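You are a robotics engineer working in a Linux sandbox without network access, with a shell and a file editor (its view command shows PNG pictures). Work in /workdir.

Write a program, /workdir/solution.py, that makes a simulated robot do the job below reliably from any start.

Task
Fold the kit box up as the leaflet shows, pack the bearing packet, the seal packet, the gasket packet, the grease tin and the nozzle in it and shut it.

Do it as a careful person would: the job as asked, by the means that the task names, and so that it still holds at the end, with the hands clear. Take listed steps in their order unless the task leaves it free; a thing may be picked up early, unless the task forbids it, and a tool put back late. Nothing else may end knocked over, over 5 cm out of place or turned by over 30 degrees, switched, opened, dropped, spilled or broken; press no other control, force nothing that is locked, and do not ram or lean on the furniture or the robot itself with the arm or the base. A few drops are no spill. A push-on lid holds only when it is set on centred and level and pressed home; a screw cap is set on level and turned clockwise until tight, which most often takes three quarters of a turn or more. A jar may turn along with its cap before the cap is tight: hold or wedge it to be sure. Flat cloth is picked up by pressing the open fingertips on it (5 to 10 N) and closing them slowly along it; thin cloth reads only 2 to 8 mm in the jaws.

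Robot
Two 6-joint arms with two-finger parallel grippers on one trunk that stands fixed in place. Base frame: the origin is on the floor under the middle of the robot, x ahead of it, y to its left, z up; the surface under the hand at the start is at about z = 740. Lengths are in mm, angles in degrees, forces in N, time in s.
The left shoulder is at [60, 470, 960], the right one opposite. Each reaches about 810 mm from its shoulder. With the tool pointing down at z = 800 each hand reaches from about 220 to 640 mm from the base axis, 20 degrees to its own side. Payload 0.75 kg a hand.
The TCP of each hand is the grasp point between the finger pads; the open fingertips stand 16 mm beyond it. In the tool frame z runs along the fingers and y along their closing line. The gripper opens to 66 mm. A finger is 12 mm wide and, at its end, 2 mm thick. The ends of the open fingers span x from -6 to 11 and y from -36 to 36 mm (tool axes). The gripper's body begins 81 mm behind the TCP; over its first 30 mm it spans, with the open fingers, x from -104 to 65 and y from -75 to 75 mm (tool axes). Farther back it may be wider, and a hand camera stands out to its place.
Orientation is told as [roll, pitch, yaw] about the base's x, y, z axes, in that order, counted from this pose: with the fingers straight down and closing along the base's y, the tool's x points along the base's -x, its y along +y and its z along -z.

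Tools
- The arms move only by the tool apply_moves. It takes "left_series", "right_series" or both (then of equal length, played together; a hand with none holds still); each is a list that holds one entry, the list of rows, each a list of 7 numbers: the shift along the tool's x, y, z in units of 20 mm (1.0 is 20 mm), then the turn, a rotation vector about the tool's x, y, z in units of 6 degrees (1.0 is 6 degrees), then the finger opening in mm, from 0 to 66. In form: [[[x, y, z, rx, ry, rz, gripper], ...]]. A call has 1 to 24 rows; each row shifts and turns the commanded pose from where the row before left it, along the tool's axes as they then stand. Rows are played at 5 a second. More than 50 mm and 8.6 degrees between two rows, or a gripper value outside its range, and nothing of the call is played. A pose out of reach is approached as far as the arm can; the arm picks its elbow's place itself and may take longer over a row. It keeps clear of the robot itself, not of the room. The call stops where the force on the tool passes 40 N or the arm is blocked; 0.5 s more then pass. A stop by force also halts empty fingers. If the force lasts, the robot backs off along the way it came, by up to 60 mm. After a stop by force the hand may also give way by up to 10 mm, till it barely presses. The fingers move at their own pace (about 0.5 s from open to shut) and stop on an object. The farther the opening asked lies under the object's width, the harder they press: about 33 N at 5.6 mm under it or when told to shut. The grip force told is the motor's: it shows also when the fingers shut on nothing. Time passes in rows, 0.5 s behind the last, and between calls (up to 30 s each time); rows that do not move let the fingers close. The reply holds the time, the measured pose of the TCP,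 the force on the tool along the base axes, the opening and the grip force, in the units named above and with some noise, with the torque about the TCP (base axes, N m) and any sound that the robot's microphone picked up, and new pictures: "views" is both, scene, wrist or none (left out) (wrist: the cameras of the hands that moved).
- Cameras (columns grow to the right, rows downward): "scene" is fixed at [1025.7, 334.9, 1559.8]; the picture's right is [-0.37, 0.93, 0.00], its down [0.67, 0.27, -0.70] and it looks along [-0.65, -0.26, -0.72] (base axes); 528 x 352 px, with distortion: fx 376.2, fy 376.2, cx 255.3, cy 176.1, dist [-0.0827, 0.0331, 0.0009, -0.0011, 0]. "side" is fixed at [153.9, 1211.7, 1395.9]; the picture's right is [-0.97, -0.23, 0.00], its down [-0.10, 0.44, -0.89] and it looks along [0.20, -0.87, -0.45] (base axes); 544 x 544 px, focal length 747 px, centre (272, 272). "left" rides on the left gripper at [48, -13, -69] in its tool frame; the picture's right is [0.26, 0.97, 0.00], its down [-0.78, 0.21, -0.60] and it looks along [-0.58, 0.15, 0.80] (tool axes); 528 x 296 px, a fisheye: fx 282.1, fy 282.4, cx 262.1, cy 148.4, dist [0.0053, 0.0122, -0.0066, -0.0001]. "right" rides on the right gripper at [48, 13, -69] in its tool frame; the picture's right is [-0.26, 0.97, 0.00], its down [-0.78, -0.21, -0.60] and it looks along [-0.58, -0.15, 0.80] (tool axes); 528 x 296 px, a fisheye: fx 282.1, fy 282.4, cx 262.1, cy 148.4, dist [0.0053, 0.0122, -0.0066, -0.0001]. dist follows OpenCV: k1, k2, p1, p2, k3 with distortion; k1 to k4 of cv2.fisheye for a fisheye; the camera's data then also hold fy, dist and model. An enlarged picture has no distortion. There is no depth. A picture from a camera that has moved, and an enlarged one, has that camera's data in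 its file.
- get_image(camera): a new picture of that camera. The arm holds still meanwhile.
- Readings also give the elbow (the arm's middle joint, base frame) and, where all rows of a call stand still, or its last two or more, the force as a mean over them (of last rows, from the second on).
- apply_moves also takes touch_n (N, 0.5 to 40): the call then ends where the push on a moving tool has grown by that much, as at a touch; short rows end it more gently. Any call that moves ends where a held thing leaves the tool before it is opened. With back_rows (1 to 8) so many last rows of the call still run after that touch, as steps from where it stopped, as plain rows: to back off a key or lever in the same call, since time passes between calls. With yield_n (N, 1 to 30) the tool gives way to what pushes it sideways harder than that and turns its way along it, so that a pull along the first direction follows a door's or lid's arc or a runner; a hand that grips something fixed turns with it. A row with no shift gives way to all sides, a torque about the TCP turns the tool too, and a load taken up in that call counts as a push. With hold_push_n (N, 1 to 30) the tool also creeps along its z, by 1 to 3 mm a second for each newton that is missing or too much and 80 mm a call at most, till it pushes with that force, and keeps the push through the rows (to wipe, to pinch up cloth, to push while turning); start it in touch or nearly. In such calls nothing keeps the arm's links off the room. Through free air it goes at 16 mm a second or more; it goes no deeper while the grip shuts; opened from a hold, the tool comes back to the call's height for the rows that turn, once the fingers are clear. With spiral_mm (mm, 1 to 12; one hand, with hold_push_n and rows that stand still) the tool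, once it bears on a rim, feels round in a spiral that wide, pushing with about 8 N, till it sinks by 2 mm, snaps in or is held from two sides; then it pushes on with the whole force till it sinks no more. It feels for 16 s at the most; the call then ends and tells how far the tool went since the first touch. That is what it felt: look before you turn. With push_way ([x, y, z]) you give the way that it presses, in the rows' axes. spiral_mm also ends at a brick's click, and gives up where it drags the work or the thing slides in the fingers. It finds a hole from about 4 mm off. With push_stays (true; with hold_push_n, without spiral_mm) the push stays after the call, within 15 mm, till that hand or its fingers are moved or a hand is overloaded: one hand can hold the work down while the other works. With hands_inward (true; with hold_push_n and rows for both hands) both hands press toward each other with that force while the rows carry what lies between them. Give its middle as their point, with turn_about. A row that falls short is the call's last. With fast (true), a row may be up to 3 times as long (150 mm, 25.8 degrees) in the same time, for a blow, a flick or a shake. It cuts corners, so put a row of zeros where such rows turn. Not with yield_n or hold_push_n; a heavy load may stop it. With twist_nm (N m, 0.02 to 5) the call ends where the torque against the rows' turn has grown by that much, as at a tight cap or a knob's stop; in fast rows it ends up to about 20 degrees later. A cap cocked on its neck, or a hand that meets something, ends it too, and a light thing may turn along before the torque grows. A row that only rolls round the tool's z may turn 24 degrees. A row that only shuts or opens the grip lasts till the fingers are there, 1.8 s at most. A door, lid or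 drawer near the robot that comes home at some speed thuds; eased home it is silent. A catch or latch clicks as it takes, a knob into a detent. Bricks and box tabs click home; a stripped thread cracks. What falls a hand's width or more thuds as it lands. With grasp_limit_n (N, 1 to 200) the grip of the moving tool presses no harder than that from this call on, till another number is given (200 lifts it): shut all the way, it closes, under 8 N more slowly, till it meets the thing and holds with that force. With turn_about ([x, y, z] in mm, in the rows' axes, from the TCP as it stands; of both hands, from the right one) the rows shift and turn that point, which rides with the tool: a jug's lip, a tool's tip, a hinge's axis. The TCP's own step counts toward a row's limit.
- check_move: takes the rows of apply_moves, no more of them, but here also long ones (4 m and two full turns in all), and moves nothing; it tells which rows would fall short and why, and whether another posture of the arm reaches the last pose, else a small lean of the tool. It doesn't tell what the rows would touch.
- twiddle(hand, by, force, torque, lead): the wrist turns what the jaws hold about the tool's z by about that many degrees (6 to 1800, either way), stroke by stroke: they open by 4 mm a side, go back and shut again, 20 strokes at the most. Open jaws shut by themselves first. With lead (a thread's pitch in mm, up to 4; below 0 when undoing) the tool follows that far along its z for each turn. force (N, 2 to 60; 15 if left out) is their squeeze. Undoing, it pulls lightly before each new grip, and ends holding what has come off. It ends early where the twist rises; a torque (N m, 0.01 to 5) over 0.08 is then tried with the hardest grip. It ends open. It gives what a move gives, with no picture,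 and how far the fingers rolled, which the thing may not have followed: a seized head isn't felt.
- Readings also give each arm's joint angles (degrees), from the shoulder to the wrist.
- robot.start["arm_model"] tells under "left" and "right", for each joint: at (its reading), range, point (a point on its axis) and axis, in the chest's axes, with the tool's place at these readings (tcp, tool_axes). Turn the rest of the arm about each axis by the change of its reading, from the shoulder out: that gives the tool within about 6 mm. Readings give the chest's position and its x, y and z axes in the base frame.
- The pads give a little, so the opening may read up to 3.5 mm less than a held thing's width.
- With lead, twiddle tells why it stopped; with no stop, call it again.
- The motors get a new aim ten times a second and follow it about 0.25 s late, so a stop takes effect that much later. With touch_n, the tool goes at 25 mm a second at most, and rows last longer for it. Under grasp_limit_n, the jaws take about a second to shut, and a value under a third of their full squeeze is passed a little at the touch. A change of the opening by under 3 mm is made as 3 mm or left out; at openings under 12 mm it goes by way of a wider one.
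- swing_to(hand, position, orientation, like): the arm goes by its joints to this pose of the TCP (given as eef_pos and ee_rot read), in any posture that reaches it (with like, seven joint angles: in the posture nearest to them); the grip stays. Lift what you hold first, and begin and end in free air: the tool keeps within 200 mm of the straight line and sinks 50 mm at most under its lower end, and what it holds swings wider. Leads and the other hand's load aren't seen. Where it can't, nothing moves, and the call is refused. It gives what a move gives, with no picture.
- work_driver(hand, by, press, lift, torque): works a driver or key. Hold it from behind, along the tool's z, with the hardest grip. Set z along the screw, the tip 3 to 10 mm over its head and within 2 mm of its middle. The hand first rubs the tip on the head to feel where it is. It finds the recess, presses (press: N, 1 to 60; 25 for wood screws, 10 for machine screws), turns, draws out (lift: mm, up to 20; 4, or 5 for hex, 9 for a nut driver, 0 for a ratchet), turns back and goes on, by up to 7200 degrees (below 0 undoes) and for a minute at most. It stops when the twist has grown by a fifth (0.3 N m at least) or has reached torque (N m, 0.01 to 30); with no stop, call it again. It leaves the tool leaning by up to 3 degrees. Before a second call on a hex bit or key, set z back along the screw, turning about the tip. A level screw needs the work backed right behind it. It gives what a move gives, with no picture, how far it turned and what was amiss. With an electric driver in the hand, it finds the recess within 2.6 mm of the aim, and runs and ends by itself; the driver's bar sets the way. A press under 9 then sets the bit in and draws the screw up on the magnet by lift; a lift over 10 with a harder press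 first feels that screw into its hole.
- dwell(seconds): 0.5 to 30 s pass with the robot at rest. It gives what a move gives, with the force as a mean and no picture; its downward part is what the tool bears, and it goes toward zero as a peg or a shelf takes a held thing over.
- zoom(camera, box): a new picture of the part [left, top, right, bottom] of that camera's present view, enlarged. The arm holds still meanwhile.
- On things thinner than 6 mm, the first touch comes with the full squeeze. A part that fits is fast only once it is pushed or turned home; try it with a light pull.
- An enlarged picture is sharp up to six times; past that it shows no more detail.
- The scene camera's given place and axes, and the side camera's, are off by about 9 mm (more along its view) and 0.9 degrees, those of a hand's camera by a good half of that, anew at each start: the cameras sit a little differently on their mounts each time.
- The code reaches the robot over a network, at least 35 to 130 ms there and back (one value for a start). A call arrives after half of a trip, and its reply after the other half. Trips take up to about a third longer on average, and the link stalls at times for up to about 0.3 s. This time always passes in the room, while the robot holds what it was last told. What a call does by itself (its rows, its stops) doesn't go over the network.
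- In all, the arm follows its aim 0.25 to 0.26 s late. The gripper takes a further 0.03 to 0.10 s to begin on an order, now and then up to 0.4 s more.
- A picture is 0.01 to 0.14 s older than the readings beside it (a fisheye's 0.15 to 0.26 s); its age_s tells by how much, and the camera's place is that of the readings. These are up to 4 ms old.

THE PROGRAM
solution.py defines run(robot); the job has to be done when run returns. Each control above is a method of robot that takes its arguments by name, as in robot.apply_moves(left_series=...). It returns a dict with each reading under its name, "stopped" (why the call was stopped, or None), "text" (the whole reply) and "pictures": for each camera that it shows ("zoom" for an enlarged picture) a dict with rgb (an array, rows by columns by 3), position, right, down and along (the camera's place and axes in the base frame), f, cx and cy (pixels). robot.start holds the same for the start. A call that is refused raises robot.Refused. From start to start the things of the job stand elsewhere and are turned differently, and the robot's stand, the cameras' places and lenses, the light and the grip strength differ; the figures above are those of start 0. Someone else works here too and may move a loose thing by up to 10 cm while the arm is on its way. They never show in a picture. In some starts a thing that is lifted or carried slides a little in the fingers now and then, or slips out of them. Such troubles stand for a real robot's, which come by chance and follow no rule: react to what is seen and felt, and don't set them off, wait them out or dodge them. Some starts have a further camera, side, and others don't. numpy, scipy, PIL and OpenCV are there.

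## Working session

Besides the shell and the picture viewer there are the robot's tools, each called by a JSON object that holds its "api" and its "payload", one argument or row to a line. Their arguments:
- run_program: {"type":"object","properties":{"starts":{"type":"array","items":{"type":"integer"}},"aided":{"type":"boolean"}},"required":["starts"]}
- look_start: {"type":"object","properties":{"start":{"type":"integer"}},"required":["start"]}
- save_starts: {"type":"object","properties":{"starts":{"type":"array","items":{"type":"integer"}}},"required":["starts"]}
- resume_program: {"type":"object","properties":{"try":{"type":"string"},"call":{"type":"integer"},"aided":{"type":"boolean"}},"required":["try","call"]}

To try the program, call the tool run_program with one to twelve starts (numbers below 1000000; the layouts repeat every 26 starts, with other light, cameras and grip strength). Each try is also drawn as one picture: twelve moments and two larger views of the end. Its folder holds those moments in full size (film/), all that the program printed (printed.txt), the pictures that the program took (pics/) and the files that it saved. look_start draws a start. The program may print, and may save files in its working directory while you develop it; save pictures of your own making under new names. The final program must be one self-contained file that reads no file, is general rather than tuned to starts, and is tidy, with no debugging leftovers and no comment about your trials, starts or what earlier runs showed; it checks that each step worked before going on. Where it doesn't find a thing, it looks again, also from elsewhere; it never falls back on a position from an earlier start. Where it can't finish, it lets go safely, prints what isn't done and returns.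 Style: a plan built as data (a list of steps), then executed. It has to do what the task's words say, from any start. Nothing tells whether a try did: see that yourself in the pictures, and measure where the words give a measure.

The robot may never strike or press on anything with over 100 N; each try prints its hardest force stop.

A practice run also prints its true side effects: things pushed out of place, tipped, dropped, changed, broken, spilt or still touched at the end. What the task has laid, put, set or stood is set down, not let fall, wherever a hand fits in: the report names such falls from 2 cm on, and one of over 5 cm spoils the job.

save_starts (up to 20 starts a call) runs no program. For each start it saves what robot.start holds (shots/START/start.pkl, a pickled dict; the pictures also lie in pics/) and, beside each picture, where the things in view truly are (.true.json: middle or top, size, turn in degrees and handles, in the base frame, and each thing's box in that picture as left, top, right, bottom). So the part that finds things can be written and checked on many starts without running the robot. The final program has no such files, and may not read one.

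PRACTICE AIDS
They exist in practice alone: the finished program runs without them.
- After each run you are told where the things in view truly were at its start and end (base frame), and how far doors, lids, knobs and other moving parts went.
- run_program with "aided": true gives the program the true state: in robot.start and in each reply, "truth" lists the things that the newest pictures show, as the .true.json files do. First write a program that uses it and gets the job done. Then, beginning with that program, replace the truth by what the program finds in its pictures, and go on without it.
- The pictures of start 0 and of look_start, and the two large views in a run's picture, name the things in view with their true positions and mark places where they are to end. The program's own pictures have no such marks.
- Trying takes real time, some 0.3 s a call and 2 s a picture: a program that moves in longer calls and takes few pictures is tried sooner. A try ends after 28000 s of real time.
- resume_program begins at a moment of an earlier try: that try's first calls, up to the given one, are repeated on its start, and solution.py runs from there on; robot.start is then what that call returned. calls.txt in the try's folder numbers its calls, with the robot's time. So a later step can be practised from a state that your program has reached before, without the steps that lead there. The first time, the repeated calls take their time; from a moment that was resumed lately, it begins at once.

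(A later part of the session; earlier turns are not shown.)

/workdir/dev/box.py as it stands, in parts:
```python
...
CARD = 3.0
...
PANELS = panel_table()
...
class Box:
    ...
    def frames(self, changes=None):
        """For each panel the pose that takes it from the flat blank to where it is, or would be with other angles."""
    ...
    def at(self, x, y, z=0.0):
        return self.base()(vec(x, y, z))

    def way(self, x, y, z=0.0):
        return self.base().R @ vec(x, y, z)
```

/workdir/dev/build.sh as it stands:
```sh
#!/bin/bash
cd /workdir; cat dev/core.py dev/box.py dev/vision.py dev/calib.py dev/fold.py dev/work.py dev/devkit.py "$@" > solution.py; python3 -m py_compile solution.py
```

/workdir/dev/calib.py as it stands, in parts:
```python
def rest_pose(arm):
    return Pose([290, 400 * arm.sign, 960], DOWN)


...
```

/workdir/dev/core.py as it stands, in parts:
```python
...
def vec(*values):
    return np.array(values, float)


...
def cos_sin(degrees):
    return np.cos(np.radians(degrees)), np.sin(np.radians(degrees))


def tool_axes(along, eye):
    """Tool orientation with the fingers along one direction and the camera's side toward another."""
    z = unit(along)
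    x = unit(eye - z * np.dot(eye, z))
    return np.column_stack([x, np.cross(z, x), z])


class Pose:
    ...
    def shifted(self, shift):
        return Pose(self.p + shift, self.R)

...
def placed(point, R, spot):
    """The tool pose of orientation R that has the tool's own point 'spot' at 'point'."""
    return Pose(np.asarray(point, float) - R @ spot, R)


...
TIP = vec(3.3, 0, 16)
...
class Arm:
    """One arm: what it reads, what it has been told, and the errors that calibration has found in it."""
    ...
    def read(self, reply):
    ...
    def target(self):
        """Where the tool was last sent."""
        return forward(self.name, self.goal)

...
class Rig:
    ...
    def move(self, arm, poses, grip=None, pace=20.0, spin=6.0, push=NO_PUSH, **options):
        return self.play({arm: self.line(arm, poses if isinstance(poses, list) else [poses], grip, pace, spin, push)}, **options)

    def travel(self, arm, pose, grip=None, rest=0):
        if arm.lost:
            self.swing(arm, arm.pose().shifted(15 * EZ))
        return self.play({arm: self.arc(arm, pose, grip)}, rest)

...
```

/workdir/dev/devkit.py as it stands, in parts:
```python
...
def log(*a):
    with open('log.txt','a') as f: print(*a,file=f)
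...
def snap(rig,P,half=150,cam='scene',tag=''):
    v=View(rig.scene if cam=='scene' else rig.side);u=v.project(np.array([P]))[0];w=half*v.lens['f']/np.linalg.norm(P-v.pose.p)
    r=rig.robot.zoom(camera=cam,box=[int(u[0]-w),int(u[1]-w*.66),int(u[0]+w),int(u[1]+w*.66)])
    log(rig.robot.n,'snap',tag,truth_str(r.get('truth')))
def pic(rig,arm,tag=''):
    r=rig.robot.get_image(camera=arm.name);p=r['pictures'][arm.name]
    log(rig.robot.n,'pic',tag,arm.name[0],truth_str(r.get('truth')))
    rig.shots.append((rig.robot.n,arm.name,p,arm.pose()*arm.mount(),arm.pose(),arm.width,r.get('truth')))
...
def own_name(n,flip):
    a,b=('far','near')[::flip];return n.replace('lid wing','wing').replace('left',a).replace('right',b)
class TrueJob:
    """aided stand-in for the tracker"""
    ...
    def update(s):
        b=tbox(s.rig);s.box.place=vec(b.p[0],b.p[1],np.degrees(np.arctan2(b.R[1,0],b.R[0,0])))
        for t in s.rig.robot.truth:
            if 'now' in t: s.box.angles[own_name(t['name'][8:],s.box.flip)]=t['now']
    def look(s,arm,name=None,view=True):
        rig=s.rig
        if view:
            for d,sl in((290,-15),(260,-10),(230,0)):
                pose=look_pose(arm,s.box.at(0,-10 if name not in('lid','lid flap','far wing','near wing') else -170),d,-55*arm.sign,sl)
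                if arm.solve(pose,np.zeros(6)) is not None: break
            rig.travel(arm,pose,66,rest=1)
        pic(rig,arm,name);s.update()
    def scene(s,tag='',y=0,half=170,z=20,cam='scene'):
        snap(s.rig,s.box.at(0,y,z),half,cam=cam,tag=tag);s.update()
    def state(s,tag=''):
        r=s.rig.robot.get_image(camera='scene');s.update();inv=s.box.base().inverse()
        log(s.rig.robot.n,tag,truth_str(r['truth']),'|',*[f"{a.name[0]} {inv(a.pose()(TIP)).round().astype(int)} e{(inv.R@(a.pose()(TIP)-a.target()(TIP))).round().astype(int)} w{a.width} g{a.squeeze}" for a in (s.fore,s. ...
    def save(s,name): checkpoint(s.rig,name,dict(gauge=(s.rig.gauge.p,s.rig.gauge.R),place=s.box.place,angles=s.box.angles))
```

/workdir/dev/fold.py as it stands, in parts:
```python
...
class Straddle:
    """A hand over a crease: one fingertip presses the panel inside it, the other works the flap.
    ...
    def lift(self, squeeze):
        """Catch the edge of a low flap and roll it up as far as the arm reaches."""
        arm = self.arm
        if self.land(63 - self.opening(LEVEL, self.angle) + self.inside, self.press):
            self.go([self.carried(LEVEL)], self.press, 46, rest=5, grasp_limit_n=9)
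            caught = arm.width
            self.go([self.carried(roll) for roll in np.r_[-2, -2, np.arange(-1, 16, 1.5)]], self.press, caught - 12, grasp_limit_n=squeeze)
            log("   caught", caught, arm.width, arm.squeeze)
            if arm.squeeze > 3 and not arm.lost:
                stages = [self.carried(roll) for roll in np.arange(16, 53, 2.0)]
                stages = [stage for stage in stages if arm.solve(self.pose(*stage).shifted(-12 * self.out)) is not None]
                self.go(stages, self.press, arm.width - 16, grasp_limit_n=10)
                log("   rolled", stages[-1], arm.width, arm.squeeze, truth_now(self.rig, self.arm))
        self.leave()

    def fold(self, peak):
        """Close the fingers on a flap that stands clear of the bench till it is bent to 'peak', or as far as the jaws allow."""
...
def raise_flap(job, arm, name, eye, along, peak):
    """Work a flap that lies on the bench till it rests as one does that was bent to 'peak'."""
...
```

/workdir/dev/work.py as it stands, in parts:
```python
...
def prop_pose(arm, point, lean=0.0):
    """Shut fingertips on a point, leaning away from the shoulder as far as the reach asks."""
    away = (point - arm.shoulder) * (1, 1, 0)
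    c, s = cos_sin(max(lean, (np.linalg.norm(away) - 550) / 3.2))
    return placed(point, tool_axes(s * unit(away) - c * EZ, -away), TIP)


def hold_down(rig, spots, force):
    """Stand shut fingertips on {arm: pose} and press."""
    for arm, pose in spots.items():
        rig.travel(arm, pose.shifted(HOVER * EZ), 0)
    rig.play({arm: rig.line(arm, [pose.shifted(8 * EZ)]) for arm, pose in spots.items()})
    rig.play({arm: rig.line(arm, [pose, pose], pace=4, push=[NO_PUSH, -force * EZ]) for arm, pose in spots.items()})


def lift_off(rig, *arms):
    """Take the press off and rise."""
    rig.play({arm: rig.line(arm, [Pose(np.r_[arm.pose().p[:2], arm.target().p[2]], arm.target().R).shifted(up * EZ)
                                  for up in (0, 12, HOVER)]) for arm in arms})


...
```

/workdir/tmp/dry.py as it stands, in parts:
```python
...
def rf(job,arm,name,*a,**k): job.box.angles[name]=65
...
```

{"api": "resume_program", "payload": {
  "try": "047_start0",
  "call": 377,
  "aided": true
}}

```text
start 0: the program ran to its end; ended at 747 s after 23 calls; force stops 0; side effects: none; picture: runs/049_start0/film.png
truly, at the start (base frame, mm): kit box middle [395.0, 81.0, 741.0], turned -178.0 degrees; bearing packet middle [542.0, 337.0, 754.0], turned 144.0 degrees; kit box inside top [395.0, 80.0, 743.0], turned -178.0 degrees; seal packet middle [380.0, 363.0, 753.0], turned 2.0 degrees; gasket packet middle [480.0, 474.0, 749.0], turned 61.0 degrees; grease tin middle [295.0, -305.0, 751.0], turned -36.0 degrees; nozzle middle [463.0, -413.0, 755.0], turned -95.0 degrees; kit box back wall middle [398.0, -24.0, 741.0], turned to -0.0 degrees (shut 90.0, open 0.0); kit box right back ear middle [288.0, -26.0, 741.0], turned to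 0.0 degrees (shut 90.0, open 0.0); kit box lid middle [401.0, -124.0, 741.0], turned to 0.0 degrees (shut 90.0, open 0.0); kit box right lid wing middle [301.0, -130.0, 741.0], turned to 0.0 degrees (shut 90.0, open 0.0); kit box inner wall middle [391.0, 240.0, 741.0], turned to 0.0 degrees (shut 90.0, open 0.0); kit box right side middle [285.0, 78.0, 741.0], turned to 0.0 degrees (shut 90.0, open 0.0); kit box wall top middle [392.0, 213.0, 741.0], turned to -0.0 degrees (shut 90.0, open 0.0); kit box left back ear middle [508.0, -20.0, 741.0], turned to 0.0 degrees (shut 90.0, open 0.0); kit box front wall middle [392.0, 187.0, 741.0], turned to -0.0 degrees (shut 90.0, open 0.0)
truly, at the end (base frame, mm): kit box middle [426.0, -15.0, 742.0], turned 179.0 degrees; bearing packet middle [542.0, 337.0, 754.0], turned 144.0 degrees; kit box inside top [426.0, -17.0, 743.0], turned 179.0 degrees; seal packet middle [380.0, 363.0, 753.0], turned 2.0 degrees; gasket packet middle [480.0, 474.0, 749.0], turned 61.0 degrees; grease tin middle [295.0, -305.0, 751.0], turned -36.0 degrees; nozzle middle [463.0, -413.0, 755.0], turned -95.0 degrees; kit box front wall middle [428.0, 67.0, 765.0], turned to 89.4 degrees (shut 90.0, open 0.0); kit box inner wall middle [428.0, 59.0, 766.0], turned to 92.9 degrees (shut 90.0, open 0.0); kit box wall top middle [428.0, 63.0, 789.0], turned to 86.2 degrees (shut 90.0, open 0.0); kit box right front ear middle [370.0, 64.0, 765.0], turned to 89.6 degrees (shut 90.0, open 0.0); kit box left side middle [513.0, -17.0, 765.0], turned to 89.1 degrees (shut 90.0, open 0.0); kit box right side middle [339.0, -14.0, 765.0], turned to 89.1 degrees (shut 90.0, open 0.0); kit box left back ear middle [486.0, -101.0, 765.0], turned to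 76.2 degrees (shut 90.0, open 0.0); kit box right back ear middle [364.0, -98.0, 765.0], turned to 77.2 degrees (shut 90.0, open 0.0); kit box back wall middle [424.0, -121.0, 742.0], turned to -0.0 degrees (shut 90.0, open 0.0)
truly, parts that move: kit box back wall turns from 90 (shut) to 0 (open) degrees: -0 at the start, -1.2 to 0.4 on the way, -0 at the end; kit box right back ear turns from 90 (shut) to 0 (open) degrees: 0 at the start, 0 to 77.3 on the way, 77.2 at the end; kit box lid turns from 90 (shut) to 0 (open) degrees: 0 at the start, 0 to 0 on the way, 0 at the end; kit box right lid wing turns from 90 (shut) to 0 (open) degrees: 0 at the start, 0 to 0 on the way, 0 at the end; kit box inner wall turns from 90 (shut) to 0 (open) degrees: 0 at the start, 0 to 120.4 on the way, 92.9 at the end; kit box right side turns from 90 (shut) to 0 (open) degrees: 0 at the start, 0 to 89.1 on the way, 89.1 at the end; kit box wall top turns from 90 (shut) to 0 (open) degrees: -0 at the start, -0 to 86.6 on the way, 86.2 at the end; kit box left back ear turns from 90 (shut) to 0 (open) degrees: 0 at the start, 0 to 76.3 on the way, 76.2 at the end
```

```bash
cd /workdir; cat $(ls -d runs/*|tail -1)/log.txt
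```

```text
379 loose box[428, -11, 743] y-2 t1 FW=90 IW=119 LBE=76 LS=88 RBE=77 RFE=90 RS=88 WT=53 | l [42 76 15] e[ 3  0 -3] w13.4 g2.1 r [-74  76  58] e[ 1 -1 -3] w0.0 g25.2
381 light box[428, -12, 743] y-2 t1 FW=90 IW=120 LBE=76 LS=88 RBE=77 RFE=90 RS=88 WT=56 | l [42 78 15] e[ 2  0 -3] w10.6 g4.6 r [-73  76  57] e[ 1 -1 -4] w0.0 g25.6
383 P8 F[-1.2 -0.2 14.9] box[428, -12, 745] y-2 t2 BW=-1 FW=90 IW=119 LBE=76 LS=88 RBE=77 RFE=90 RS=88 WT=58 | l [42 78 15] e[ 3  0 -3] w10.2 g3.2 r [-73  77  54] e[ 1 -1  3] w0.0 g25.5
385 P14 F[-1.5 -2.6 19.2] box[428, -12, 744] y-2 t1 FW=90 IW=119 LBE=76 LS=88 RBE=77 RFE=90 RS=88 WT=60 | l [42 78 14] e[ 3  1 -4] w8.6 g13.8 r [-73  77  54] e[ 1 -1  3] w0.0 g25.6
387 P20 F[-2.9 -4.7 23.7] box[428, -12, 743] y-2 t1 FW=90 IW=119 LBE=76 LS=88 RBE=77 RFE=90 RS=88 WT=61 | l [42 78 14] e[ 3  1 -4] w8.6 g13.6 r [-73  76  54] e[ 1 -2  3] w0.0 g25.8
389 P26 F[-1.   2.2 28.9] box[428, -12, 743] y-2 t1 FW=90 IW=117 LBE=76 LS=88 RBE=77 RFE=90 RS=88 WT=63 | l [42 78 14] e[ 2  1 -4] w8.6 g13.6 r [-73  76  54] e[ 1 -2  3] w0.0 g25.3
391 P32 F[ 3.   7.4 32.8] box[428, -12, 743] y-2 t1 FW=90 IW=108 LBE=76 LS=88 RBE=77 RFE=90 RS=88 WT=72 | l [42 78 14] e[ 2  1 -4] w8.6 g14.3 r [-73  75  52] e[ 1 -3  1] w0.0 g25.4
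393 sq box[428, -12, 743] y-2 t1 FW=90 IW=101 LBE=76 LS=89 RBE=77 RFE=90 RS=89 WT=79 | l [42 78 14] e[ 2  1 -4] w8.6 g14.5 r [-73  75  52] e[ 1 -3  1] w0.0 g25.6
   !! 394 heard: click, click
395 loose box[428, -12, 742] y-2 t0 FW=91 IW=94 LBE=76 LS=89 RBE=77 RFE=90 RS=89 WT=87 | l [42 77 14] e[ 3 -1 -4] w13.4 g0.0 r [-72  74  51] e[ 2 -3  0] w0.0 g25.7
397 off box[426, -15, 742] y-1 t0 FW=89 IW=93 LBE=76 LS=89 RBE=77 RFE=90 RS=89 WT=86 | l [45 79 14] e[ 3 -1 -4] w13.4 g0.0 r [-69  79  66] e[ 2 -3 -2] w0.0 g26.0
399 open box[426, -15, 742] y-1 t0 FW=89 IW=93 LBE=76 LS=89 RBE=77 RFE=90 RS=89 WT=86 | l [45 80 14] e[ 2  0 -4] w23.7 g0.2 r [-69  79  67] e[ 2 -3 -1] w0.0 g26.1
CHECKPOINT x call 400
```

```bash
cd /workdir
ls runs/049_start0/film start0/pics pics | head -60
```

```text
pics:

runs/049_start0/film:
00_723s.png
01_725s.png
02_728s.png
03_730s.png
04_732s.png
05_733s.png
06_737s.png
07_739s.png
08_741s.png
09_744s.png
10_746s.png
11_747s.png

start0/pics:
000_left.json
000_left.png
000_right.json
000_right.png
000_scene.json
000_scene.png
000_side.json
000_side.png
```

View /workdir/runs/049_start0/film.png

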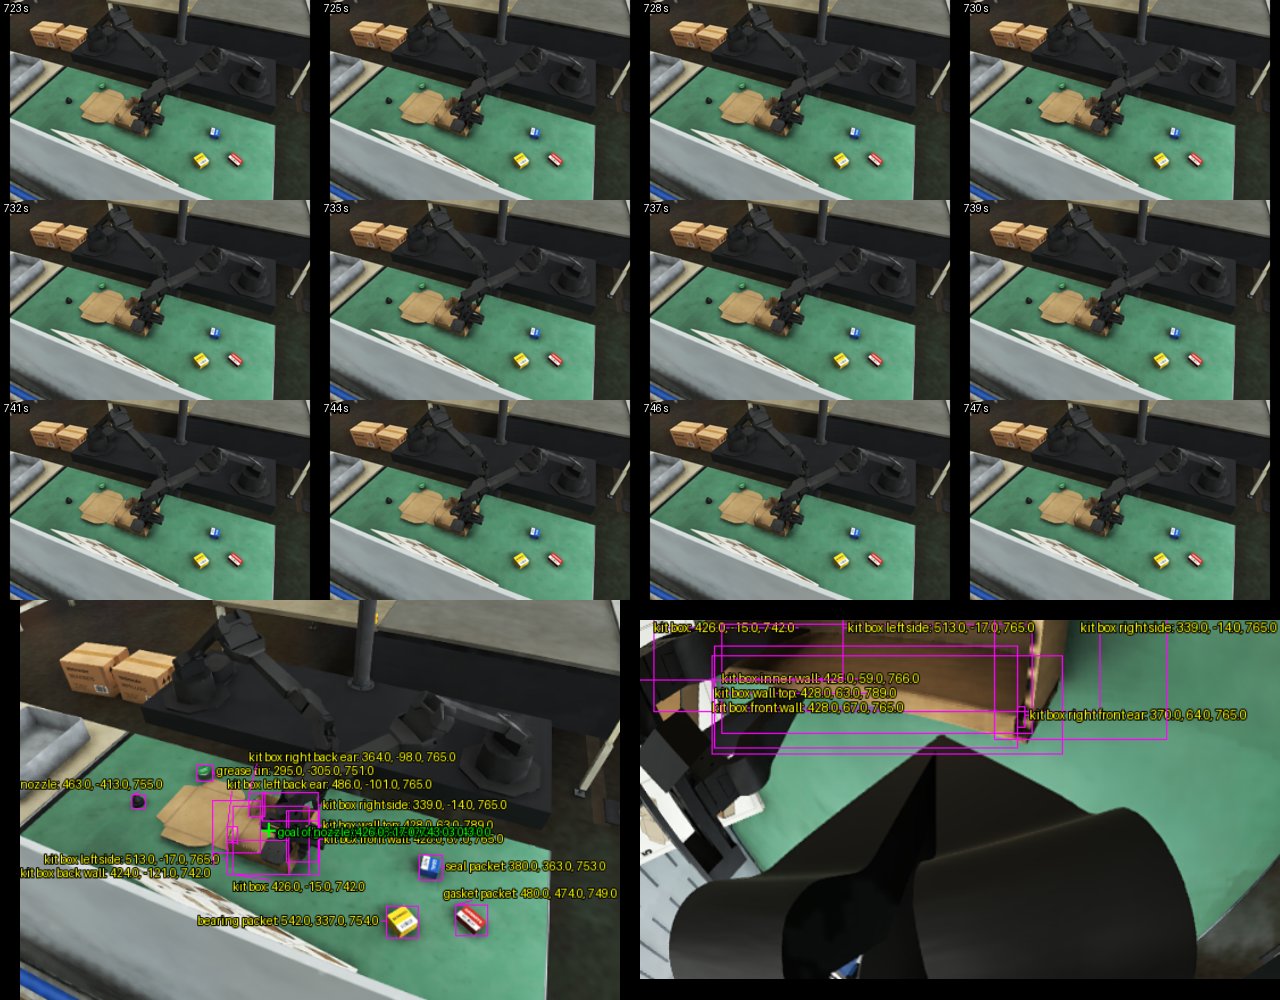

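```bash
cd /workdir; cat tmp/dry.py; cat > tmp/e.py <<'E'
def experiment(rig):
    job=TrueJob(rig,'049_start0/ck_x.pkl');F,A=job.fore,job.aft;box=job.box;job.home=vec(410,0,0)
    lift_off(rig,F,A);rig.travel(F,rest_pose(F));job.look(A,'lid');job.state('begin')
    for name,eye,peak in(('lid flap',(-1,0),160),('near wing',(0,-1),150),('far wing',(0,-1),150)):
        raise_flap(job,A,name,eye,0,peak);job.state(name);job.save(name.replace(' ','_'))
E
dev/build.sh tmp/e.py; python3 tmp/dry.py 049 400 2>&1 | tail -20
```

```text
# dry run of solution.py's experiment with a kinematic mock: python3 tmp/dry.py <run> <call>
import sys,os,pickle,importlib.util,numpy as np,copy
os.makedirs('/tmp/dry',exist_ok=True);os.chdir('/tmp/dry')
if os.path.exists('log.txt'): os.remove('log.txt')
sp=importlib.util.spec_from_file_location('S','/workdir/solution.py');S=importlib.util.module_from_spec(sp);sp.loader.exec_module(S)
run,call=sys.argv[1],int(sys.argv[2])
lines=open(f'/workdir/runs/{run}/log.txt').read()
calls=pickle.load(open(f'/workdir/runs/{run}/calls.pkl','rb'))
import glob
cks=[pickle.load(open(f,'rb')) for f in glob.glob(f'/workdir/runs/{run}/ck_*.pkl')];ck=[c for c in cks if c[3]==call][0]
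class Mock:
    Refused=RuntimeError
    def __init__(s):
        s.cmd={h:S.Pose(*ck[0][h]['command']) for h in('left','right')};s.w={h:ck[0][h]['width'] for h in s.cmd};s.q={}
        s.truth=[c[2]['truth'] for c in calls if c[2].get('truth')][-1];s.start=s.reply()
    def reply(s):
        r=dict(text='',stopped=None,truth=s.truth,pictures={k:ck[1] for k in('scene','left','right','zoom')})
        for h,c in s.cmd.items():
            q=S.inverse(h,c,s.q.get(h))
            if q is None: print('MOCK: command out of reach',h,c.p.round());q=s.q[h]
            else: q=q+S.sag(q)
            s.q[h]=q;P=S.forward(h,q)
            r.update({h+'_joint angles':np.insert(q,2,0),h+'_eef_pos':P.p,h+'_ee_rot':S.Rotation.from_matrix(P.R@S.DOWN).as_euler('xyz',degrees=True),h+'_width':s.w[h],h+'_gripper_force':9,h+'_wrist_force':[0,0,0]})
        return r
    def apply_moves(s,**k):
        for h in s.cmd:
            for row in k.get(h+'_series',[[]])[0]:
                c=s.cmd[h];s.cmd[h]=S.Pose(c.p+c.R@np.array(row[:3])*20,c.R@S.turn_by(np.array(row[3:6])*6));s.w[h]=row[6];assert 0<=row[6]<=66
        return s.reply()
    def swing_to(s,hand,position,orientation,like): s.cmd[hand]=S.Pose(position,S.Rotation.from_euler('xyz',orientation,degrees=True).as_matrix()@S.DOWN);return s.reply()
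    def __getattr__(s,n): return lambda **k:s.reply()
S.TrueJob.update=lambda s:None
def rf(job,arm,name,*a,**k): job.box.angles[name]=65
S.raise_flap=rf;off=np.array([float(v) for v in sys.argv[3:6]] or [0,0,0])
def cb(job): job.box.place=job.home+off
S.centre_box=cb
rt=S.Arm.rows_to
def rows_to(s,q,*a):
    if q[4]<14 or np.abs(q-s.goal).max()>22: print('MOCK: wrist',s.name,q.round(),S.forward(s.name,q).p.round())
    return rt(s,q,*a)
S.Arm.rows_to=rows_to
S.run(Mock())
t=open('log.txt').read();i=t.find('Traceback');print('DRY OK' if i<0 else '\n'.join(l[:150] for l in t[i:].split('\n') if not l.strip().startswith(('~','^')))[-900:])
Traceback (most recent call last):
  File "/workdir/tmp/dry.py", line 7, in <module>
    lines=open(f'/workdir/runs/{run}/log.txt').read()
          ~~~~^^^^^^^^^^^^^^^^^^^^^^^^^^^^^^^^
FileNotFoundError: [Errno 2] No such file or directory: '/workdir/runs/049/log.txt'
```

```bash
cd /workdir; python3 - <<'E'
s=open('tmp/dry.py').read()
s=s.replace("def rf(job,arm,name,*a,**k): job.box.angles[name]=65","""def rf(job,arm,name,eye,along,peak):
    job.box.place=job.home+off
    h=S.Straddle(job.rig,arm,job.box,name,job.box.way(*eye),along);h.lift(11);job.box.angles[name]=40
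    h=S.Straddle(job.rig,arm,job.box,name,job.box.way(*eye),along);h.fold(peak);job.box.angles[name]=65;job.look(arm,name);print(name,'slant',h.slant,'press',h.press)""")
s=s.replace("    if q[4]<14 or np.abs(q-s.goal).max()>22: print(","    if (q[4]<14 or np.abs(q-s.goal).max()>22) and next(cnt)%12==0: print(").replace("rt=S.Arm.rows_to","import itertools;cnt=itertools.count();rt=S.Arm.rows_to")
open('tmp/dry.py','w').write(s)
E
python3 tmp/dry.py 049_start0 400 2>&1 | tail -20
```

```text
lid flap slant 0 press 19.807717439655317
near wing slant 0 press 17.0
far wing slant 0 press 26.0
DRY OK
```

{"api": "resume_program", "payload": {
  "try": "049_start0",
  "call": 400,
  "aided": true
}}

```text
start 0: the program ran to its end; ended at 1280 s after 284 calls; force stops 1, the hardest at 40 N; side effects: none; picture: runs/050_start0/film.png
truly, at the start (base frame, mm): kit box middle [395.0, 81.0, 741.0], turned -178.0 degrees; bearing packet middle [542.0, 337.0, 754.0], turned 144.0 degrees; kit box inside top [395.0, 80.0, 743.0], turned -178.0 degrees; seal packet middle [380.0, 363.0, 753.0], turned 2.0 degrees; gasket packet middle [480.0, 474.0, 749.0], turned 61.0 degrees; grease tin middle [295.0, -305.0, 751.0], turned -36.0 degrees; nozzle middle [463.0, -413.0, 755.0], turned -95.0 degrees; kit box back wall middle [398.0, -24.0, 741.0], turned to -0.0 degrees (shut 90.0, open 0.0); kit box right back ear middle [288.0, -26.0, 741.0], turned to 0.0 degrees (shut 90.0, open 0.0); kit box lid middle [401.0, -124.0, 741.0], turned to 0.0 degrees (shut 90.0, open 0.0); kit box right lid wing middle [301.0, -130.0, 741.0], turned to 0.0 degrees (shut 90.0, open 0.0); kit box inner wall middle [391.0, 240.0, 741.0], turned to 0.0 degrees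 (shut 90.0, open 0.0); kit box right side middle [285.0, 78.0, 741.0], turned to 0.0 degrees (shut 90.0, open 0.0); kit box wall top middle [392.0, 213.0, 741.0], turned to -0.0 degrees (shut 90.0, open 0.0); kit box left back ear middle [508.0, -20.0, 741.0], turned to 0.0 degrees (shut 90.0, open 0.0); kit box front wall middle [392.0, 187.0, 741.0], turned to -0.0 degrees (shut 90.0, open 0.0)
truly, at the end (base frame, mm): kit box middle [419.0, -4.0, 742.0], turned 177.0 degrees; bearing packet middle [542.0, 337.0, 754.0], turned 144.0 degrees; kit box inside top [419.0, -6.0, 743.0], turned 177.0 degrees; seal packet middle [380.0, 363.0, 753.0], turned 2.0 degrees; gasket packet middle [480.0, 474.0, 749.0], turned 61.0 degrees; grease tin middle [294.0, -306.0, 751.0], turned -35.0 degrees; nozzle middle [463.0, -413.0, 755.0], turned -95.0 degrees; kit box right front ear middle [365.0, 77.0, 766.0], turned to 89.6 degrees (shut 90.0, open 0.0); kit box right side middle [332.0, 1.0, 765.0], turned to 89.0 degrees (shut 90.0, open 0.0); kit box right lid wing middle [325.0, -208.0, 760.0], turned to 85.5 degrees (shut 90.0, open 0.0); kit box wall top middle [423.0, 75.0, 789.0], turned to 86.0 degrees (shut 90.0, open 0.0); kit box lid flap middle [404.0, -286.0, 761.0], turned to 87.2 degrees (shut 90.0, open 0.0); kit box inner wall middle [422.0, 71.0, 766.0], turned to 93.1 degrees (shut 90.0, open 0.0); kit box front wall middle [423.0, 78.0, 765.0], turned to 89.4 degrees (shut 90.0, open 0.0); kit box lid middle [408.0, -209.0, 741.0], turned to 0.0 degrees (shut 90.0, open 0.0); kit box right back ear middle [353.0, -85.0, 765.0], turned to 77.0 degrees (shut 90.0, open 0.0)
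truly, parts that move: kit box back wall turns from 90 (shut) to 0 (open) degrees: -0 at the start, -1.2 to 0.4 on the way, -0 at the end; kit box right back ear turns from 90 (shut) to 0 (open) degrees: 0 at the start, 0 to 77.3 on the way, 77 at the end; kit box lid turns from 90 (shut) to 0 (open) degrees: 0 at the start, 0 to 0.1 on the way, 0 at the end; kit box right lid wing turns from 90 (shut) to 0 (open) degrees: 0 at the start, -0.1 to 154.2 on the way, 85.5 at the end; kit box inner wall turns from 90 (shut) to 0 (open) degrees: 0 at the start, 0 to 120.4 on the way, 93.1 at the end; kit box right side turns from 90 (shut) to 0 (open) degrees: 0 at the start, 0 to 89.1 on the way, 89 at the end; kit box wall top turns from 90 (shut) to 0 (open) degrees: -0 at the start, -0 to 86.6 on the way, 86 at the end; kit box left back ear turns from 90 (shut) to 0 (open) degrees: 0 at the start, 0 to 76.3 on the way, 76 at the end
```

```bash
cd /workdir; sed -E 's/(FW|IW|LBE|RBE|LFE|RFE|LS|RS|WT)=[0-9-]+ ?//g' $(ls -d runs/*|tail -1)/log.txt
```

```text
404 pic lid r box[426, -15, 742] y-1 t0 LW=15 
405 begin box[426, -15, 742] y-1 t0 LW=15 | r [-101 -273  132] e[-2  2 -1] w65.9 g0.1
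   caught 56.0 54.1 9.5
   !! 413 stopped in row 19 (right hand): the force on the tool passed its limit at 40 N (the readings are from after the stop); the command
   rolled (np.float64(52.0), np.float64(47.066335693361914)) 39.4 0.1 box[429, -10, 742] y-1 t0 FL=34 LW=15 
420 pic lid flap r box[426, -8, 742] y-1 t0 FL=34 LW=15 
   tried 48.3 50.2 1.1
   folded 32 157.52820107363164 12.2 15.7 16.8 box[426, -10, 742] y-1 t0 FL=157 LW=15 
435 pic lid flap r box[429, -4, 742] y-1 t0 FL=87 LW=15 
436 lid flap box[429, -4, 742] y-1 t0 FL=87 LW=15 | r [-103 -278  134] e[-1  1  0] w65.6 g0.0
CHECKPOINT lid_flap call 437
   caught 58.6 45.4 0.1
448 pic near wing r box[431, -4, 742] y-1 t0 FL=87 LW=15 
   caught 48.3 34.6 0.0
462 pic near wing r box[447, -5, 742] y1 t0 FL=87 LW=15 
471 pic None l box[422, -2, 742] y-1 t0 FL=87 
   caught 58.6 49.9 12.3
   rolled (np.float64(52.0), np.float64(46.862251227318865)) 41.9 9.0 box[429, 1, 742] y-1 t0 FL=87 RW=70 
484 pic near wing r box[433, -3, 742] y-2 t0 FL=87 RW=36 
493 pic None l box[423, -3, 742] y-2 t0 FL=87 
   tried 48.6 49.9 3.2
   folded 33 150 13.1 19.4 0.0 box[422, -3, 742] y-2 t0 FL=87 RW=154 
508 pic near wing r box[426, -5, 742] y-2 t0 FL=87 RW=86 
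509 near wing box[426, -5, 742] y-2 t0 FL=87 RW=86 | l [-99  79 128] e[ 0  0 -3] w65.9 g0.0 r [-102 -274  134] e[-1  1  0] w65.6 g0.0
CHECKPOINT near_wing call 510
   caught 58.6 53.8 9.5
   !! 520 stopped in row 19 (right hand): the held thing left the tool; the commanded pose is now the measured one
   rolled (np.float64(52.0), np.float64(36.387808150766105)) 37.4 2.1 box[421, -8, 742] y-4 t0 FL=87 LW=86 RW=86 
   !! 522 stopped in row 3 (right hand): the held thing left the tool; the commanded pose is now the measured one
527 pic far wing r box[415, -9, 742] y-3 t0 FL=87 RW=86 
   caught 47.7 34.6 0.2
538 pic far wing r box[413, -9, 742] y-3 t0 FL=87 RW=86 
   caught 50.6 38.1 0.0
552 pic far wing r box[412, -9, 742] y-3 t0 FL=87 RW=86 
   caught 57.3 44.2 0.1
566 pic far wing r box[412, -9, 742] y-3 t0 FL=87 RW=86 
   caught 46.7 33.9 0.1
580 pic far wing r box[409, -10, 742] y-4 t0 FL=87 RW=86 
   caught 47.7 35.5 0.0
593 pic far wing r box[406, -13, 742] y-5 t0 FL=87 RW=86 
602 pic None l box[422, -3, 742] y-2 t0 FL=87 
   caught 50.2 37.8 0.0
615 pic far wing r box[422, -3, 742] y-2 t0 FL=87 RW=86 
   caught 52.2 39.4 0.2
629 pic far wing r box[422, -4, 742] y-2 t0 FL=87 RW=86 
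   caught 55.7 42.9 0.1
643 pic far wing r box[421, -4, 742] y-2 t0 FL=87 RW=86 
   caught 52.8 40.3 0.0
657 pic far wing r box[420, -4, 742] y-2 t0 FL=87 RW=86 
   caught 56.0 44.5 0.1
671 pic far wing r box[420, -4, 742] y-3 t0 FL=87 RW=86 
   caught 52.5 40.6 0.1
684 pic far wing r box[419, -4, 742] y-3 t0 FL=87 RW=86 
Traceback (most recent call last):
  File "solution.py", line 952, in run
    try: experiment(rig)
         ~~~~~~~~~~^^^^^
  File "solution.py", line 1016, in experiment
    raise_flap(job,A,name,eye,0,peak);job.state(name);job.save(name.replace(' ','_'))
    ~~~~~~~~~~^^^^^^^^^^^^^^^^^^^^^^^
  File "solution.py", line 768, in raise_flap
    raise Failed(f"the {name} doesn't stay up")
<run_path>.Failed: the far wing doesn't stay up
```

```bash
cd /workdir; python3 - <<'E'
import pickle,cv2,numpy as np
sh=pickle.load(open('runs/050_start0/shots.pkl','rb'))
ims=[]
for n,h,p,c,t,w,tr in sh:
    if n in(435,508,527,602):
        print(n,h,[(x['name'][8:],x.get('now')) for x in tr if x['name'].startswith('kit')])
        ims.append(p['rgb'][:,:,::-1])
cv2.imwrite('tmp/m.png',np.vstack([np.hstack(ims[:2]),np.hstack(ims[2:4])]))
E
```

```text
435 right [('', None), ('inside', None), ('right lid wing', 0.1), ('lid flap', 87.4), ('lid', 0.0), ('right back ear', 77.1), ('back wall', -0.0), ('left lid wing', 15.2), ('left back ear', 76.1), ('right side', 89.1), ('left side', 89.1)]
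508 right [('', None), ('inside', None), ('wall top', 86.1), ('right side', 89.1), ('right lid wing', 85.6), ('inner wall', 93.0), ('front wall', 89.4), ('lid flap', 87.3), ('lid', 0.0), ('right back ear', 77.1), ('left side', 89.1)]
527 right [('', None), ('inside', None), ('wall top', 86.1), ('right lid wing', 85.5), ('right side', 89.1), ('inner wall', 93.0), ('front wall', 89.4), ('lid flap', 87.3), ('lid', 0.0), ('right back ear', 77.1), ('left side', 89.1)]
602 left [('', None), ('inside', None), ('right front ear', 89.6), ('right side', 89.1), ('wall top', 86.1), ('inner wall', 93.0), ('front wall', 89.4), ('right back ear', 77.1), ('left side', 89.1), ('back wall', -0.0), ('lid flap', 87.3)]
```

View /workdir/tmp/m.png

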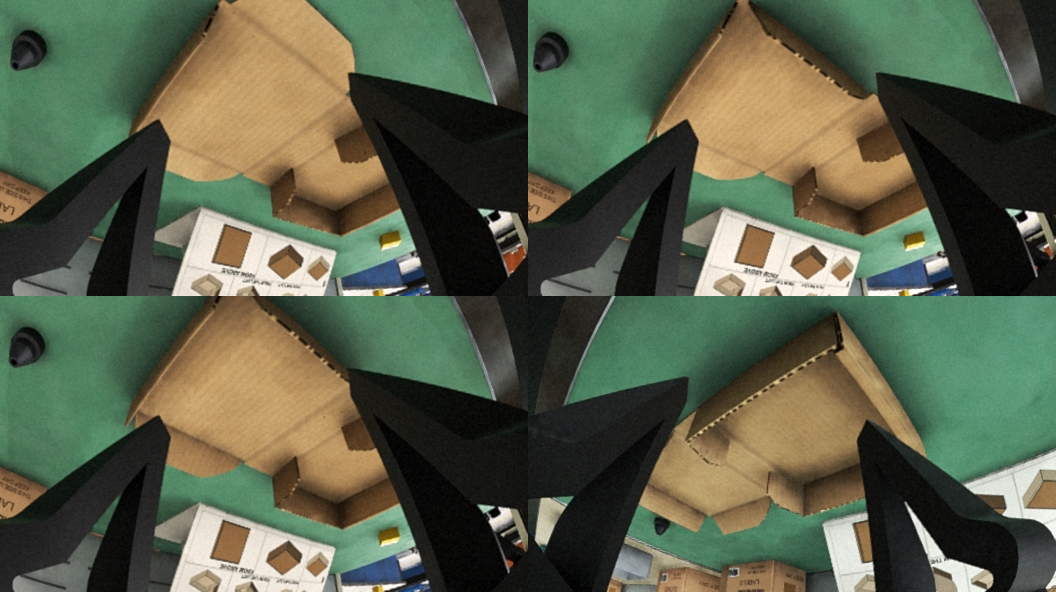

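```bash
cd /workdir
python3 - <<'E'
s=open('dev/devkit.py').read()
s=s.replace("        pic(rig,arm,name);s.update()\n","""        pic(rig,arm,name);s.update()
        if name and name not in [own_name(t['name'][8:],s.box.flip) for t in rig.robot.truth]: s.part(name)
    def part(s,name):
        snap(s.rig,s.box.frames()[name](vec(*np.mean(PANELS[name][3],0),0)),45,tag=name);s.update()
""")
open('dev/devkit.py','w').write(s)
s=open('dev/fold.py').read()
s=s.replace("np.arange(16, 53, 2.0)","np.arange(16, 47, 2.0)")
open('dev/fold.py','w').write(s)
E
cat > tmp/lid.py <<'E'
def raise_back_wall(job):
    """Hold the tray down and lift the lid by its near wing till the back wall stands."""
    rig,box,arm=job.rig,job.box,job.aft
    def pose(wall):
        frame=box.frames({'back wall':wall,'lid':wall/9})['near wing']
        c,s=cos_sin(38-0.62*wall)
        return placed(frame(vec(-100,-225,CARD/2)),tool_axes(box.way(0,s,-c),box.way(0,-1)),TIP)
    hold_down(rig,{job.fore:prop_pose(job.fore,box.at(20,-10,CARD),25)},18)
    grasp=pose(0)
    rig.travel(arm,grasp.shifted(-55*grasp.R[:,2]),36);rig.move(arm,grasp,pace=12)
    rig.move(arm,grasp,0,rest=2,grasp_limit_n=16);job.state('pinched')
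    for a,b in((0,30),(30,60),(60,88)):
        rig.move(arm,[pose(w) for w in np.linspace(a,b,8)[1:]],push=box.way(0,*cos_sin(b)[::-1])*2,rest=1);job.state(f'bw{b}');
    rig.move(arm,[pose(w) for w in np.linspace(88,48,8)[1:]])
    rig.move(arm,arm.target(),30,rest=1);rig.move(arm,arm.target().shifted(-45*arm.target().R[:,2]))
    lift_off(rig,job.fore)
E
cat > tmp/e.py <<'E'
def experiment(rig):
    job=TrueJob(rig,'050_start0/ck_near_wing.pkl');F,A=job.fore,job.aft;box=job.box;job.home=vec(410,0,0)
    raise_flap(job,A,'far wing',(0,-1),0,150);job.save('wings')
    raise_back_wall(job);job.look(F,'back wall');job.part('lid');job.scene(y=-80,z=60,half=220);job.save('bw')
E
dev/build.sh tmp/lid.py tmp/e.py; python3 tmp/dry.py 050_start0 510 2>&1 | tail -20
```

```text
MOCK: wrist right [ 30.  46.  77.   2.  59. -61.] [ 491. -217.  764.]
far wing slant 0 press 26.0
DRY OK
```

{"api": "resume_program", "payload": {
  "try": "050_start0",
  "call": 510,
  "aided": true
}}

```text
start 0: the program ran to its end; ended at 1285 s after 181 calls; force stops 1, the hardest at 40 N; side effects: none; picture: runs/051_start0/film.png
truly, at the start (base frame, mm): kit box middle [395.0, 81.0, 741.0], turned -178.0 degrees; bearing packet middle [542.0, 337.0, 754.0], turned 144.0 degrees; kit box inside top [395.0, 80.0, 743.0], turned -178.0 degrees; seal packet middle [380.0, 363.0, 753.0], turned 2.0 degrees; gasket packet middle [480.0, 474.0, 749.0], turned 61.0 degrees; grease tin middle [295.0, -305.0, 751.0], turned -36.0 degrees; nozzle middle [463.0, -413.0, 755.0], turned -95.0 degrees; kit box back wall middle [398.0, -24.0, 741.0], turned to -0.0 degrees (shut 90.0, open 0.0); kit box right back ear middle [288.0, -26.0, 741.0], turned to 0.0 degrees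 (shut 90.0, open 0.0); kit box lid middle [401.0, -124.0, 741.0], turned to 0.0 degrees (shut 90.0, open 0.0); kit box right lid wing middle [301.0, -130.0, 741.0], turned to 0.0 degrees (shut 90.0, open 0.0); kit box inner wall middle [391.0, 240.0, 741.0], turned to 0.0 degrees (shut 90.0, open 0.0); kit box right side middle [285.0, 78.0, 741.0], turned to 0.0 degrees (shut 90.0, open 0.0); kit box wall top middle [392.0, 213.0, 741.0], turned to -0.0 degrees (shut 90.0, open 0.0); kit box left back ear middle [508.0, -20.0, 741.0], turned to 0.0 degrees (shut 90.0, open 0.0); kit box front wall middle [392.0, 187.0, 741.0], turned to -0.0 degrees (shut 90.0, open 0.0)
truly, at the end (base frame, mm): kit box middle [417.0, -3.0, 742.0], turned 178.0 degrees; bearing packet middle [542.0, 337.0, 754.0], turned 144.0 degrees; kit box inside top [416.0, -5.0, 743.0], turned 178.0 degrees; seal packet middle [380.0, 363.0, 753.0], turned 2.0 degrees; gasket packet middle [480.0, 474.0, 749.0], turned 61.0 degrees; grease tin middle [295.0, -306.0, 751.0], turned -35.0 degrees; nozzle middle [463.0, -413.0, 755.0], turned -95.0 degrees; kit box right front ear middle [361.0, 77.0, 766.0], turned to 89.6 degrees (shut 90.0, open 0.0); kit box right side middle [330.0, -1.0, 765.0], turned to 89.0 degrees (shut 90.0, open 0.0); kit box right lid wing middle [327.0, -209.0, 760.0], turned to 85.5 degrees (shut 90.0, open 0.0); kit box wall top middle [419.0, 75.0, 789.0], turned to 86.0 degrees (shut 90.0, open 0.0); kit box lid flap middle [408.0, -286.0, 761.0], turned to 87.2 degrees (shut 90.0, open 0.0); kit box inner wall middle [419.0, 72.0, 766.0], turned to 93.1 degrees (shut 90.0, open 0.0); kit box front wall middle [419.0, 79.0, 765.0], turned to 89.4 degrees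 (shut 90.0, open 0.0); kit box lid middle [410.0, -208.0, 741.0], turned to 0.0 degrees (shut 90.0, open 0.0); kit box right back ear middle [353.0, -85.0, 765.0], turned to 77.0 degrees (shut 90.0, open 0.0)
truly, parts that move: kit box back wall turns from 90 (shut) to 0 (open) degrees: -0 at the start, -0.1 to -0 on the way, -0 at the end; kit box right back ear turns from 90 (shut) to 0 (open) degrees: 0 at the start, 0 to 77.2 on the way, 77 at the end; kit box lid turns from 90 (shut) to 0 (open) degrees: 0 at the start, 0 to 0.1 on the way, 0 at the end; kit box right lid wing turns from 90 (shut) to 0 (open) degrees: 0 at the start, -0.1 to 154.2 on the way, 85.5 at the end; kit box inner wall turns from 90 (shut) to 0 (open) degrees: 0 at the start, 0 to 93.1 on the way, 93.1 at the end; kit box right side turns from 90 (shut) to 0 (open) degrees: 0 at the start, 0 to 89.1 on the way, 89 at the end; kit box wall top turns from 90 (shut) to 0 (open) degrees: -0 at the start, -0 to 86.2 on the way, 86 at the end; kit box left back ear turns from 90 (shut) to 0 (open) degrees: 0 at the start, 0 to 76.2 on the way, 76 at the end
```

```bash
cd /workdir; cat > tmp/lg <<'E'
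#!/bin/bash
sed -E 's/ (FW|IW|LFE|RFE|LS|RS|WT)=[0-9-]+//g' $(ls -d /workdir/runs/*|tail -1)/log.txt
E
chmod +x tmp/lg; tmp/lg
```

```text
   caught 63.4 57.9 10.1
   rolled (np.float64(46.0), np.float64(40.36979039137256)) 40.0 0.0 box[422, -7, 742] y-3 t0 FL=87 LBE=76 LW=86 RW=86
525 pic far wing r box[418, -6, 742] y-3 t0 FL=87 RBE=77 RW=86
526 snap far wing box[418, -6, 742] y-3 t0 FL=87 RBE=77 RW=86
   caught 47.7 35.2 0.0
537 pic far wing r box[414, -8, 742] y-3 t0 FL=87 RBE=77 RW=86
538 snap far wing box[414, -8, 742] y-3 t0 FL=87 RBE=77 RW=86
   caught 48.0 34.9 0.0
552 pic far wing r box[411, -9, 742] y-4 t0 FL=87 RBE=77 RW=86
553 snap far wing box[411, -9, 742] y-4 t0 FL=87 RBE=77 RW=86
   caught 48.0 36.2 0.0
565 pic far wing r box[409, -11, 742] y-4 t0 FL=87 RBE=77 RW=86
566 snap far wing box[409, -11, 742] y-4 t0 FL=87 RBE=77 RW=86
   caught 46.7 35.2 0.0
580 pic far wing r box[406, -12, 742] y-5 t0 FL=87 RBE=77 RW=86
581 snap far wing box[406, -12, 742] y-5 t0 FL=87 RBE=77 RW=86
590 pic None l box[421, -4, 742] y-2 t0 FL=87 RBE=77
   caught 47.0 34.9 0.1
602 pic far wing r box[419, -5, 742] y-2 t0 FL=87 RBE=77 RW=86
603 snap far wing box[419, -5, 742] y-2 t0 FL=87 RBE=77 RW=86
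   caught 48.0 35.5 0.0
615 pic far wing r box[414, -8, 742] y-3 t0 FL=87 RBE=77 RW=86
616 snap far wing box[414, -8, 742] y-3 t0 FL=87 RBE=77 RW=86
   caught 48.3 36.2 0.0
628 pic far wing r box[412, -8, 742] y-3 t0 FL=87 RBE=77 RW=86
629 snap far wing box[412, -8, 742] y-3 t0 FL=87 RBE=77 RW=86
   caught 52.5 40.0 0.1
642 pic far wing r box[412, -8, 742] y-3 t0 FL=87 RBE=77 RW=86
643 snap far wing box[412, -8, 742] y-3 t0 FL=87 RBE=77 RW=86
   caught 47.7 35.5 0.1
655 pic far wing r box[409, -10, 742] y-4 t0 FL=87 RBE=77 RW=86
656 snap far wing box[409, -10, 742] y-4 t0 FL=87 RBE=77 RW=86
   caught 47.7 35.8 0.0
668 pic far wing r box[405, -11, 742] y-5 t0 FL=87 RBE=77 RW=86
669 snap far wing box[405, -11, 742] y-5 t0 FL=87 RBE=77 RW=86
678 pic None l box[420, -3, 742] y-1 t0 FL=87 RBE=77
   caught 46.4 34.2 0.0
690 pic far wing r box[417, -3, 742] y-2 t0 FL=87 RBE=77 RW=86
691 snap far wing box[417, -3, 742] y-2 t0 FL=87 RBE=77 RW=86
Traceback (most recent call last):
  File "solution.py", line 952, in run
    try: experiment(rig)
         ~~~~~~~~~~^^^^^
  File "solution.py", line 1033, in experiment
    raise_flap(job,A,'far wing',(0,-1),0,150);job.save('wings')
    ~~~~~~~~~~^^^^^^^^^^^^^^^^^^^^^^^^^^^^^^^
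  File "solution.py", line 768, in raise_flap
    raise Failed(f"the {name} doesn't stay up")
<run_path>.Failed: the far wing doesn't stay up
```

```bash
cd /workdir; cat > tmp/e.py <<'E'
def experiment(rig):
    job=TrueJob(rig,'050_start0/ck_near_wing.pkl');F,A=job.fore,job.aft;box=job.box;job.home=vec(410,0,0)
    n='far wing'
    Straddle(rig,A,box,n,box.way(0,-1)).lift(12);box.angles[n]=44;job.look(A,'lid')
    Straddle(rig,A,box,n,box.way(0,-1)).fold(150);box.angles[n]=84;job.look(A,'lid');job.save('wings')
    raise_back_wall(job);job.look(F,'back wall');job.look(A,'lid');job.scene(y=-80,z=60,half=220);job.save('bw')
E
dev/build.sh tmp/lid.py tmp/e.py; python3 tmp/dry.py 050_start0 510 2>&1 | tail -20
```

```text
MOCK: wrist right [ 29.  45.  78.   2.  59. -60.] [ 492. -221.  764.]
DRY OK
```

{"api": "resume_program", "payload": {
  "try": "050_start0",
  "call": 510,
  "aided": true
}}

```text
start 0: the program ran to its end; ended at 1032 s after 48 calls; force stops 1, the hardest at 41 N; side effects: none; picture: runs/052_start0/film.png
truly, at the start (base frame, mm): kit box middle [395.0, 81.0, 741.0], turned -178.0 degrees; bearing packet middle [542.0, 337.0, 754.0], turned 144.0 degrees; kit box inside top [395.0, 80.0, 743.0], turned -178.0 degrees; seal packet middle [380.0, 363.0, 753.0], turned 2.0 degrees; gasket packet middle [480.0, 474.0, 749.0], turned 61.0 degrees; grease tin middle [295.0, -305.0, 751.0], turned -36.0 degrees; nozzle middle [463.0, -413.0, 755.0], turned -95.0 degrees; kit box back wall middle [398.0, -24.0, 741.0], turned to -0.0 degrees (shut 90.0, open 0.0); kit box right back ear middle [288.0, -26.0, 741.0], turned to 0.0 degrees (shut 90.0, open 0.0); kit box lid middle [401.0, -124.0, 741.0], turned to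 0.0 degrees (shut 90.0, open 0.0); kit box right lid wing middle [301.0, -130.0, 741.0], turned to 0.0 degrees (shut 90.0, open 0.0); kit box inner wall middle [391.0, 240.0, 741.0], turned to 0.0 degrees (shut 90.0, open 0.0); kit box right side middle [285.0, 78.0, 741.0], turned to 0.0 degrees (shut 90.0, open 0.0); kit box wall top middle [392.0, 213.0, 741.0], turned to -0.0 degrees (shut 90.0, open 0.0); kit box left back ear middle [508.0, -20.0, 741.0], turned to 0.0 degrees (shut 90.0, open 0.0); kit box front wall middle [392.0, 187.0, 741.0], turned to -0.0 degrees (shut 90.0, open 0.0)
truly, at the end (base frame, mm): kit box middle [400.0, -1.0, 741.0], turned 172.0 degrees; bearing packet middle [542.0, 337.0, 754.0], turned 144.0 degrees; kit box inside top [400.0, -2.0, 743.0], turned 172.0 degrees; seal packet middle [380.0, 363.0, 753.0], turned 2.0 degrees; gasket packet middle [480.0, 474.0, 749.0], turned 61.0 degrees; grease tin middle [293.0, -309.0, 751.0], turned -31.0 degrees; nozzle middle [463.0, -413.0, 755.0], turned -95.0 degrees; kit box left side middle [487.0, -13.0, 765.0], turned to 88.3 degrees (shut 90.0, open 0.0); kit box left back ear middle [450.0, -93.0, 766.0], turned to 76.5 degrees (shut 90.0, open 0.0); kit box back wall middle [386.0, -104.0, 749.0], turned to 18.0 degrees (shut 90.0, open 0.0); kit box inner wall middle [411.0, 73.0, 767.0], turned to 104.0 degrees (shut 90.0, open 0.0); kit box wall top middle [411.0, 77.0, 789.0], turned to 74.8 degrees (shut 90.0, open 0.0); kit box front wall middle [412.0, 80.0, 765.0], turned to 89.6 degrees (shut 90.0, open 0.0); kit box right back ear middle [328.0, -75.0, 766.0], turned to 77.5 degrees (shut 90.0, open 0.0); kit box right side middle [314.0, 11.0, 765.0], turned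 to 88.3 degrees (shut 90.0, open 0.0); kit box right front ear middle [354.0, 85.0, 766.0], turned to 89.9 degrees (shut 90.0, open 0.0)
truly, parts that move: kit box back wall turns from 90 (shut) to 0 (open) degrees: -0 at the start, -0.1 to 63.3 on the way, 18 at the end; kit box right back ear turns from 90 (shut) to 0 (open) degrees: 0 at the start, 0 to 77.5 on the way, 77.5 at the end; kit box lid turns from 90 (shut) to 0 (open) degrees: 0 at the start, -0.2 to 15.2 on the way, 8.3 at the end; kit box right lid wing turns from 90 (shut) to 0 (open) degrees: 0 at the start, 0 to 90.1 on the way, 85.6 at the end; kit box inner wall turns from 90 (shut) to 0 (open) degrees: 0 at the start, 0 to 104 on the way, 104 at the end; kit box right side turns from 90 (shut) to 0 (open) degrees: 0 at the start, 0 to 89.1 on the way, 88.3 at the end; kit box wall top turns from 90 (shut) to 0 (open) degrees: -0 at the start, -0 to 86.1 on the way, 74.8 at the end; kit box left back ear turns from 90 (shut) to 0 (open) degrees: 0 at the start, 0 to 87.1 on the way, 76.5 at the end
```

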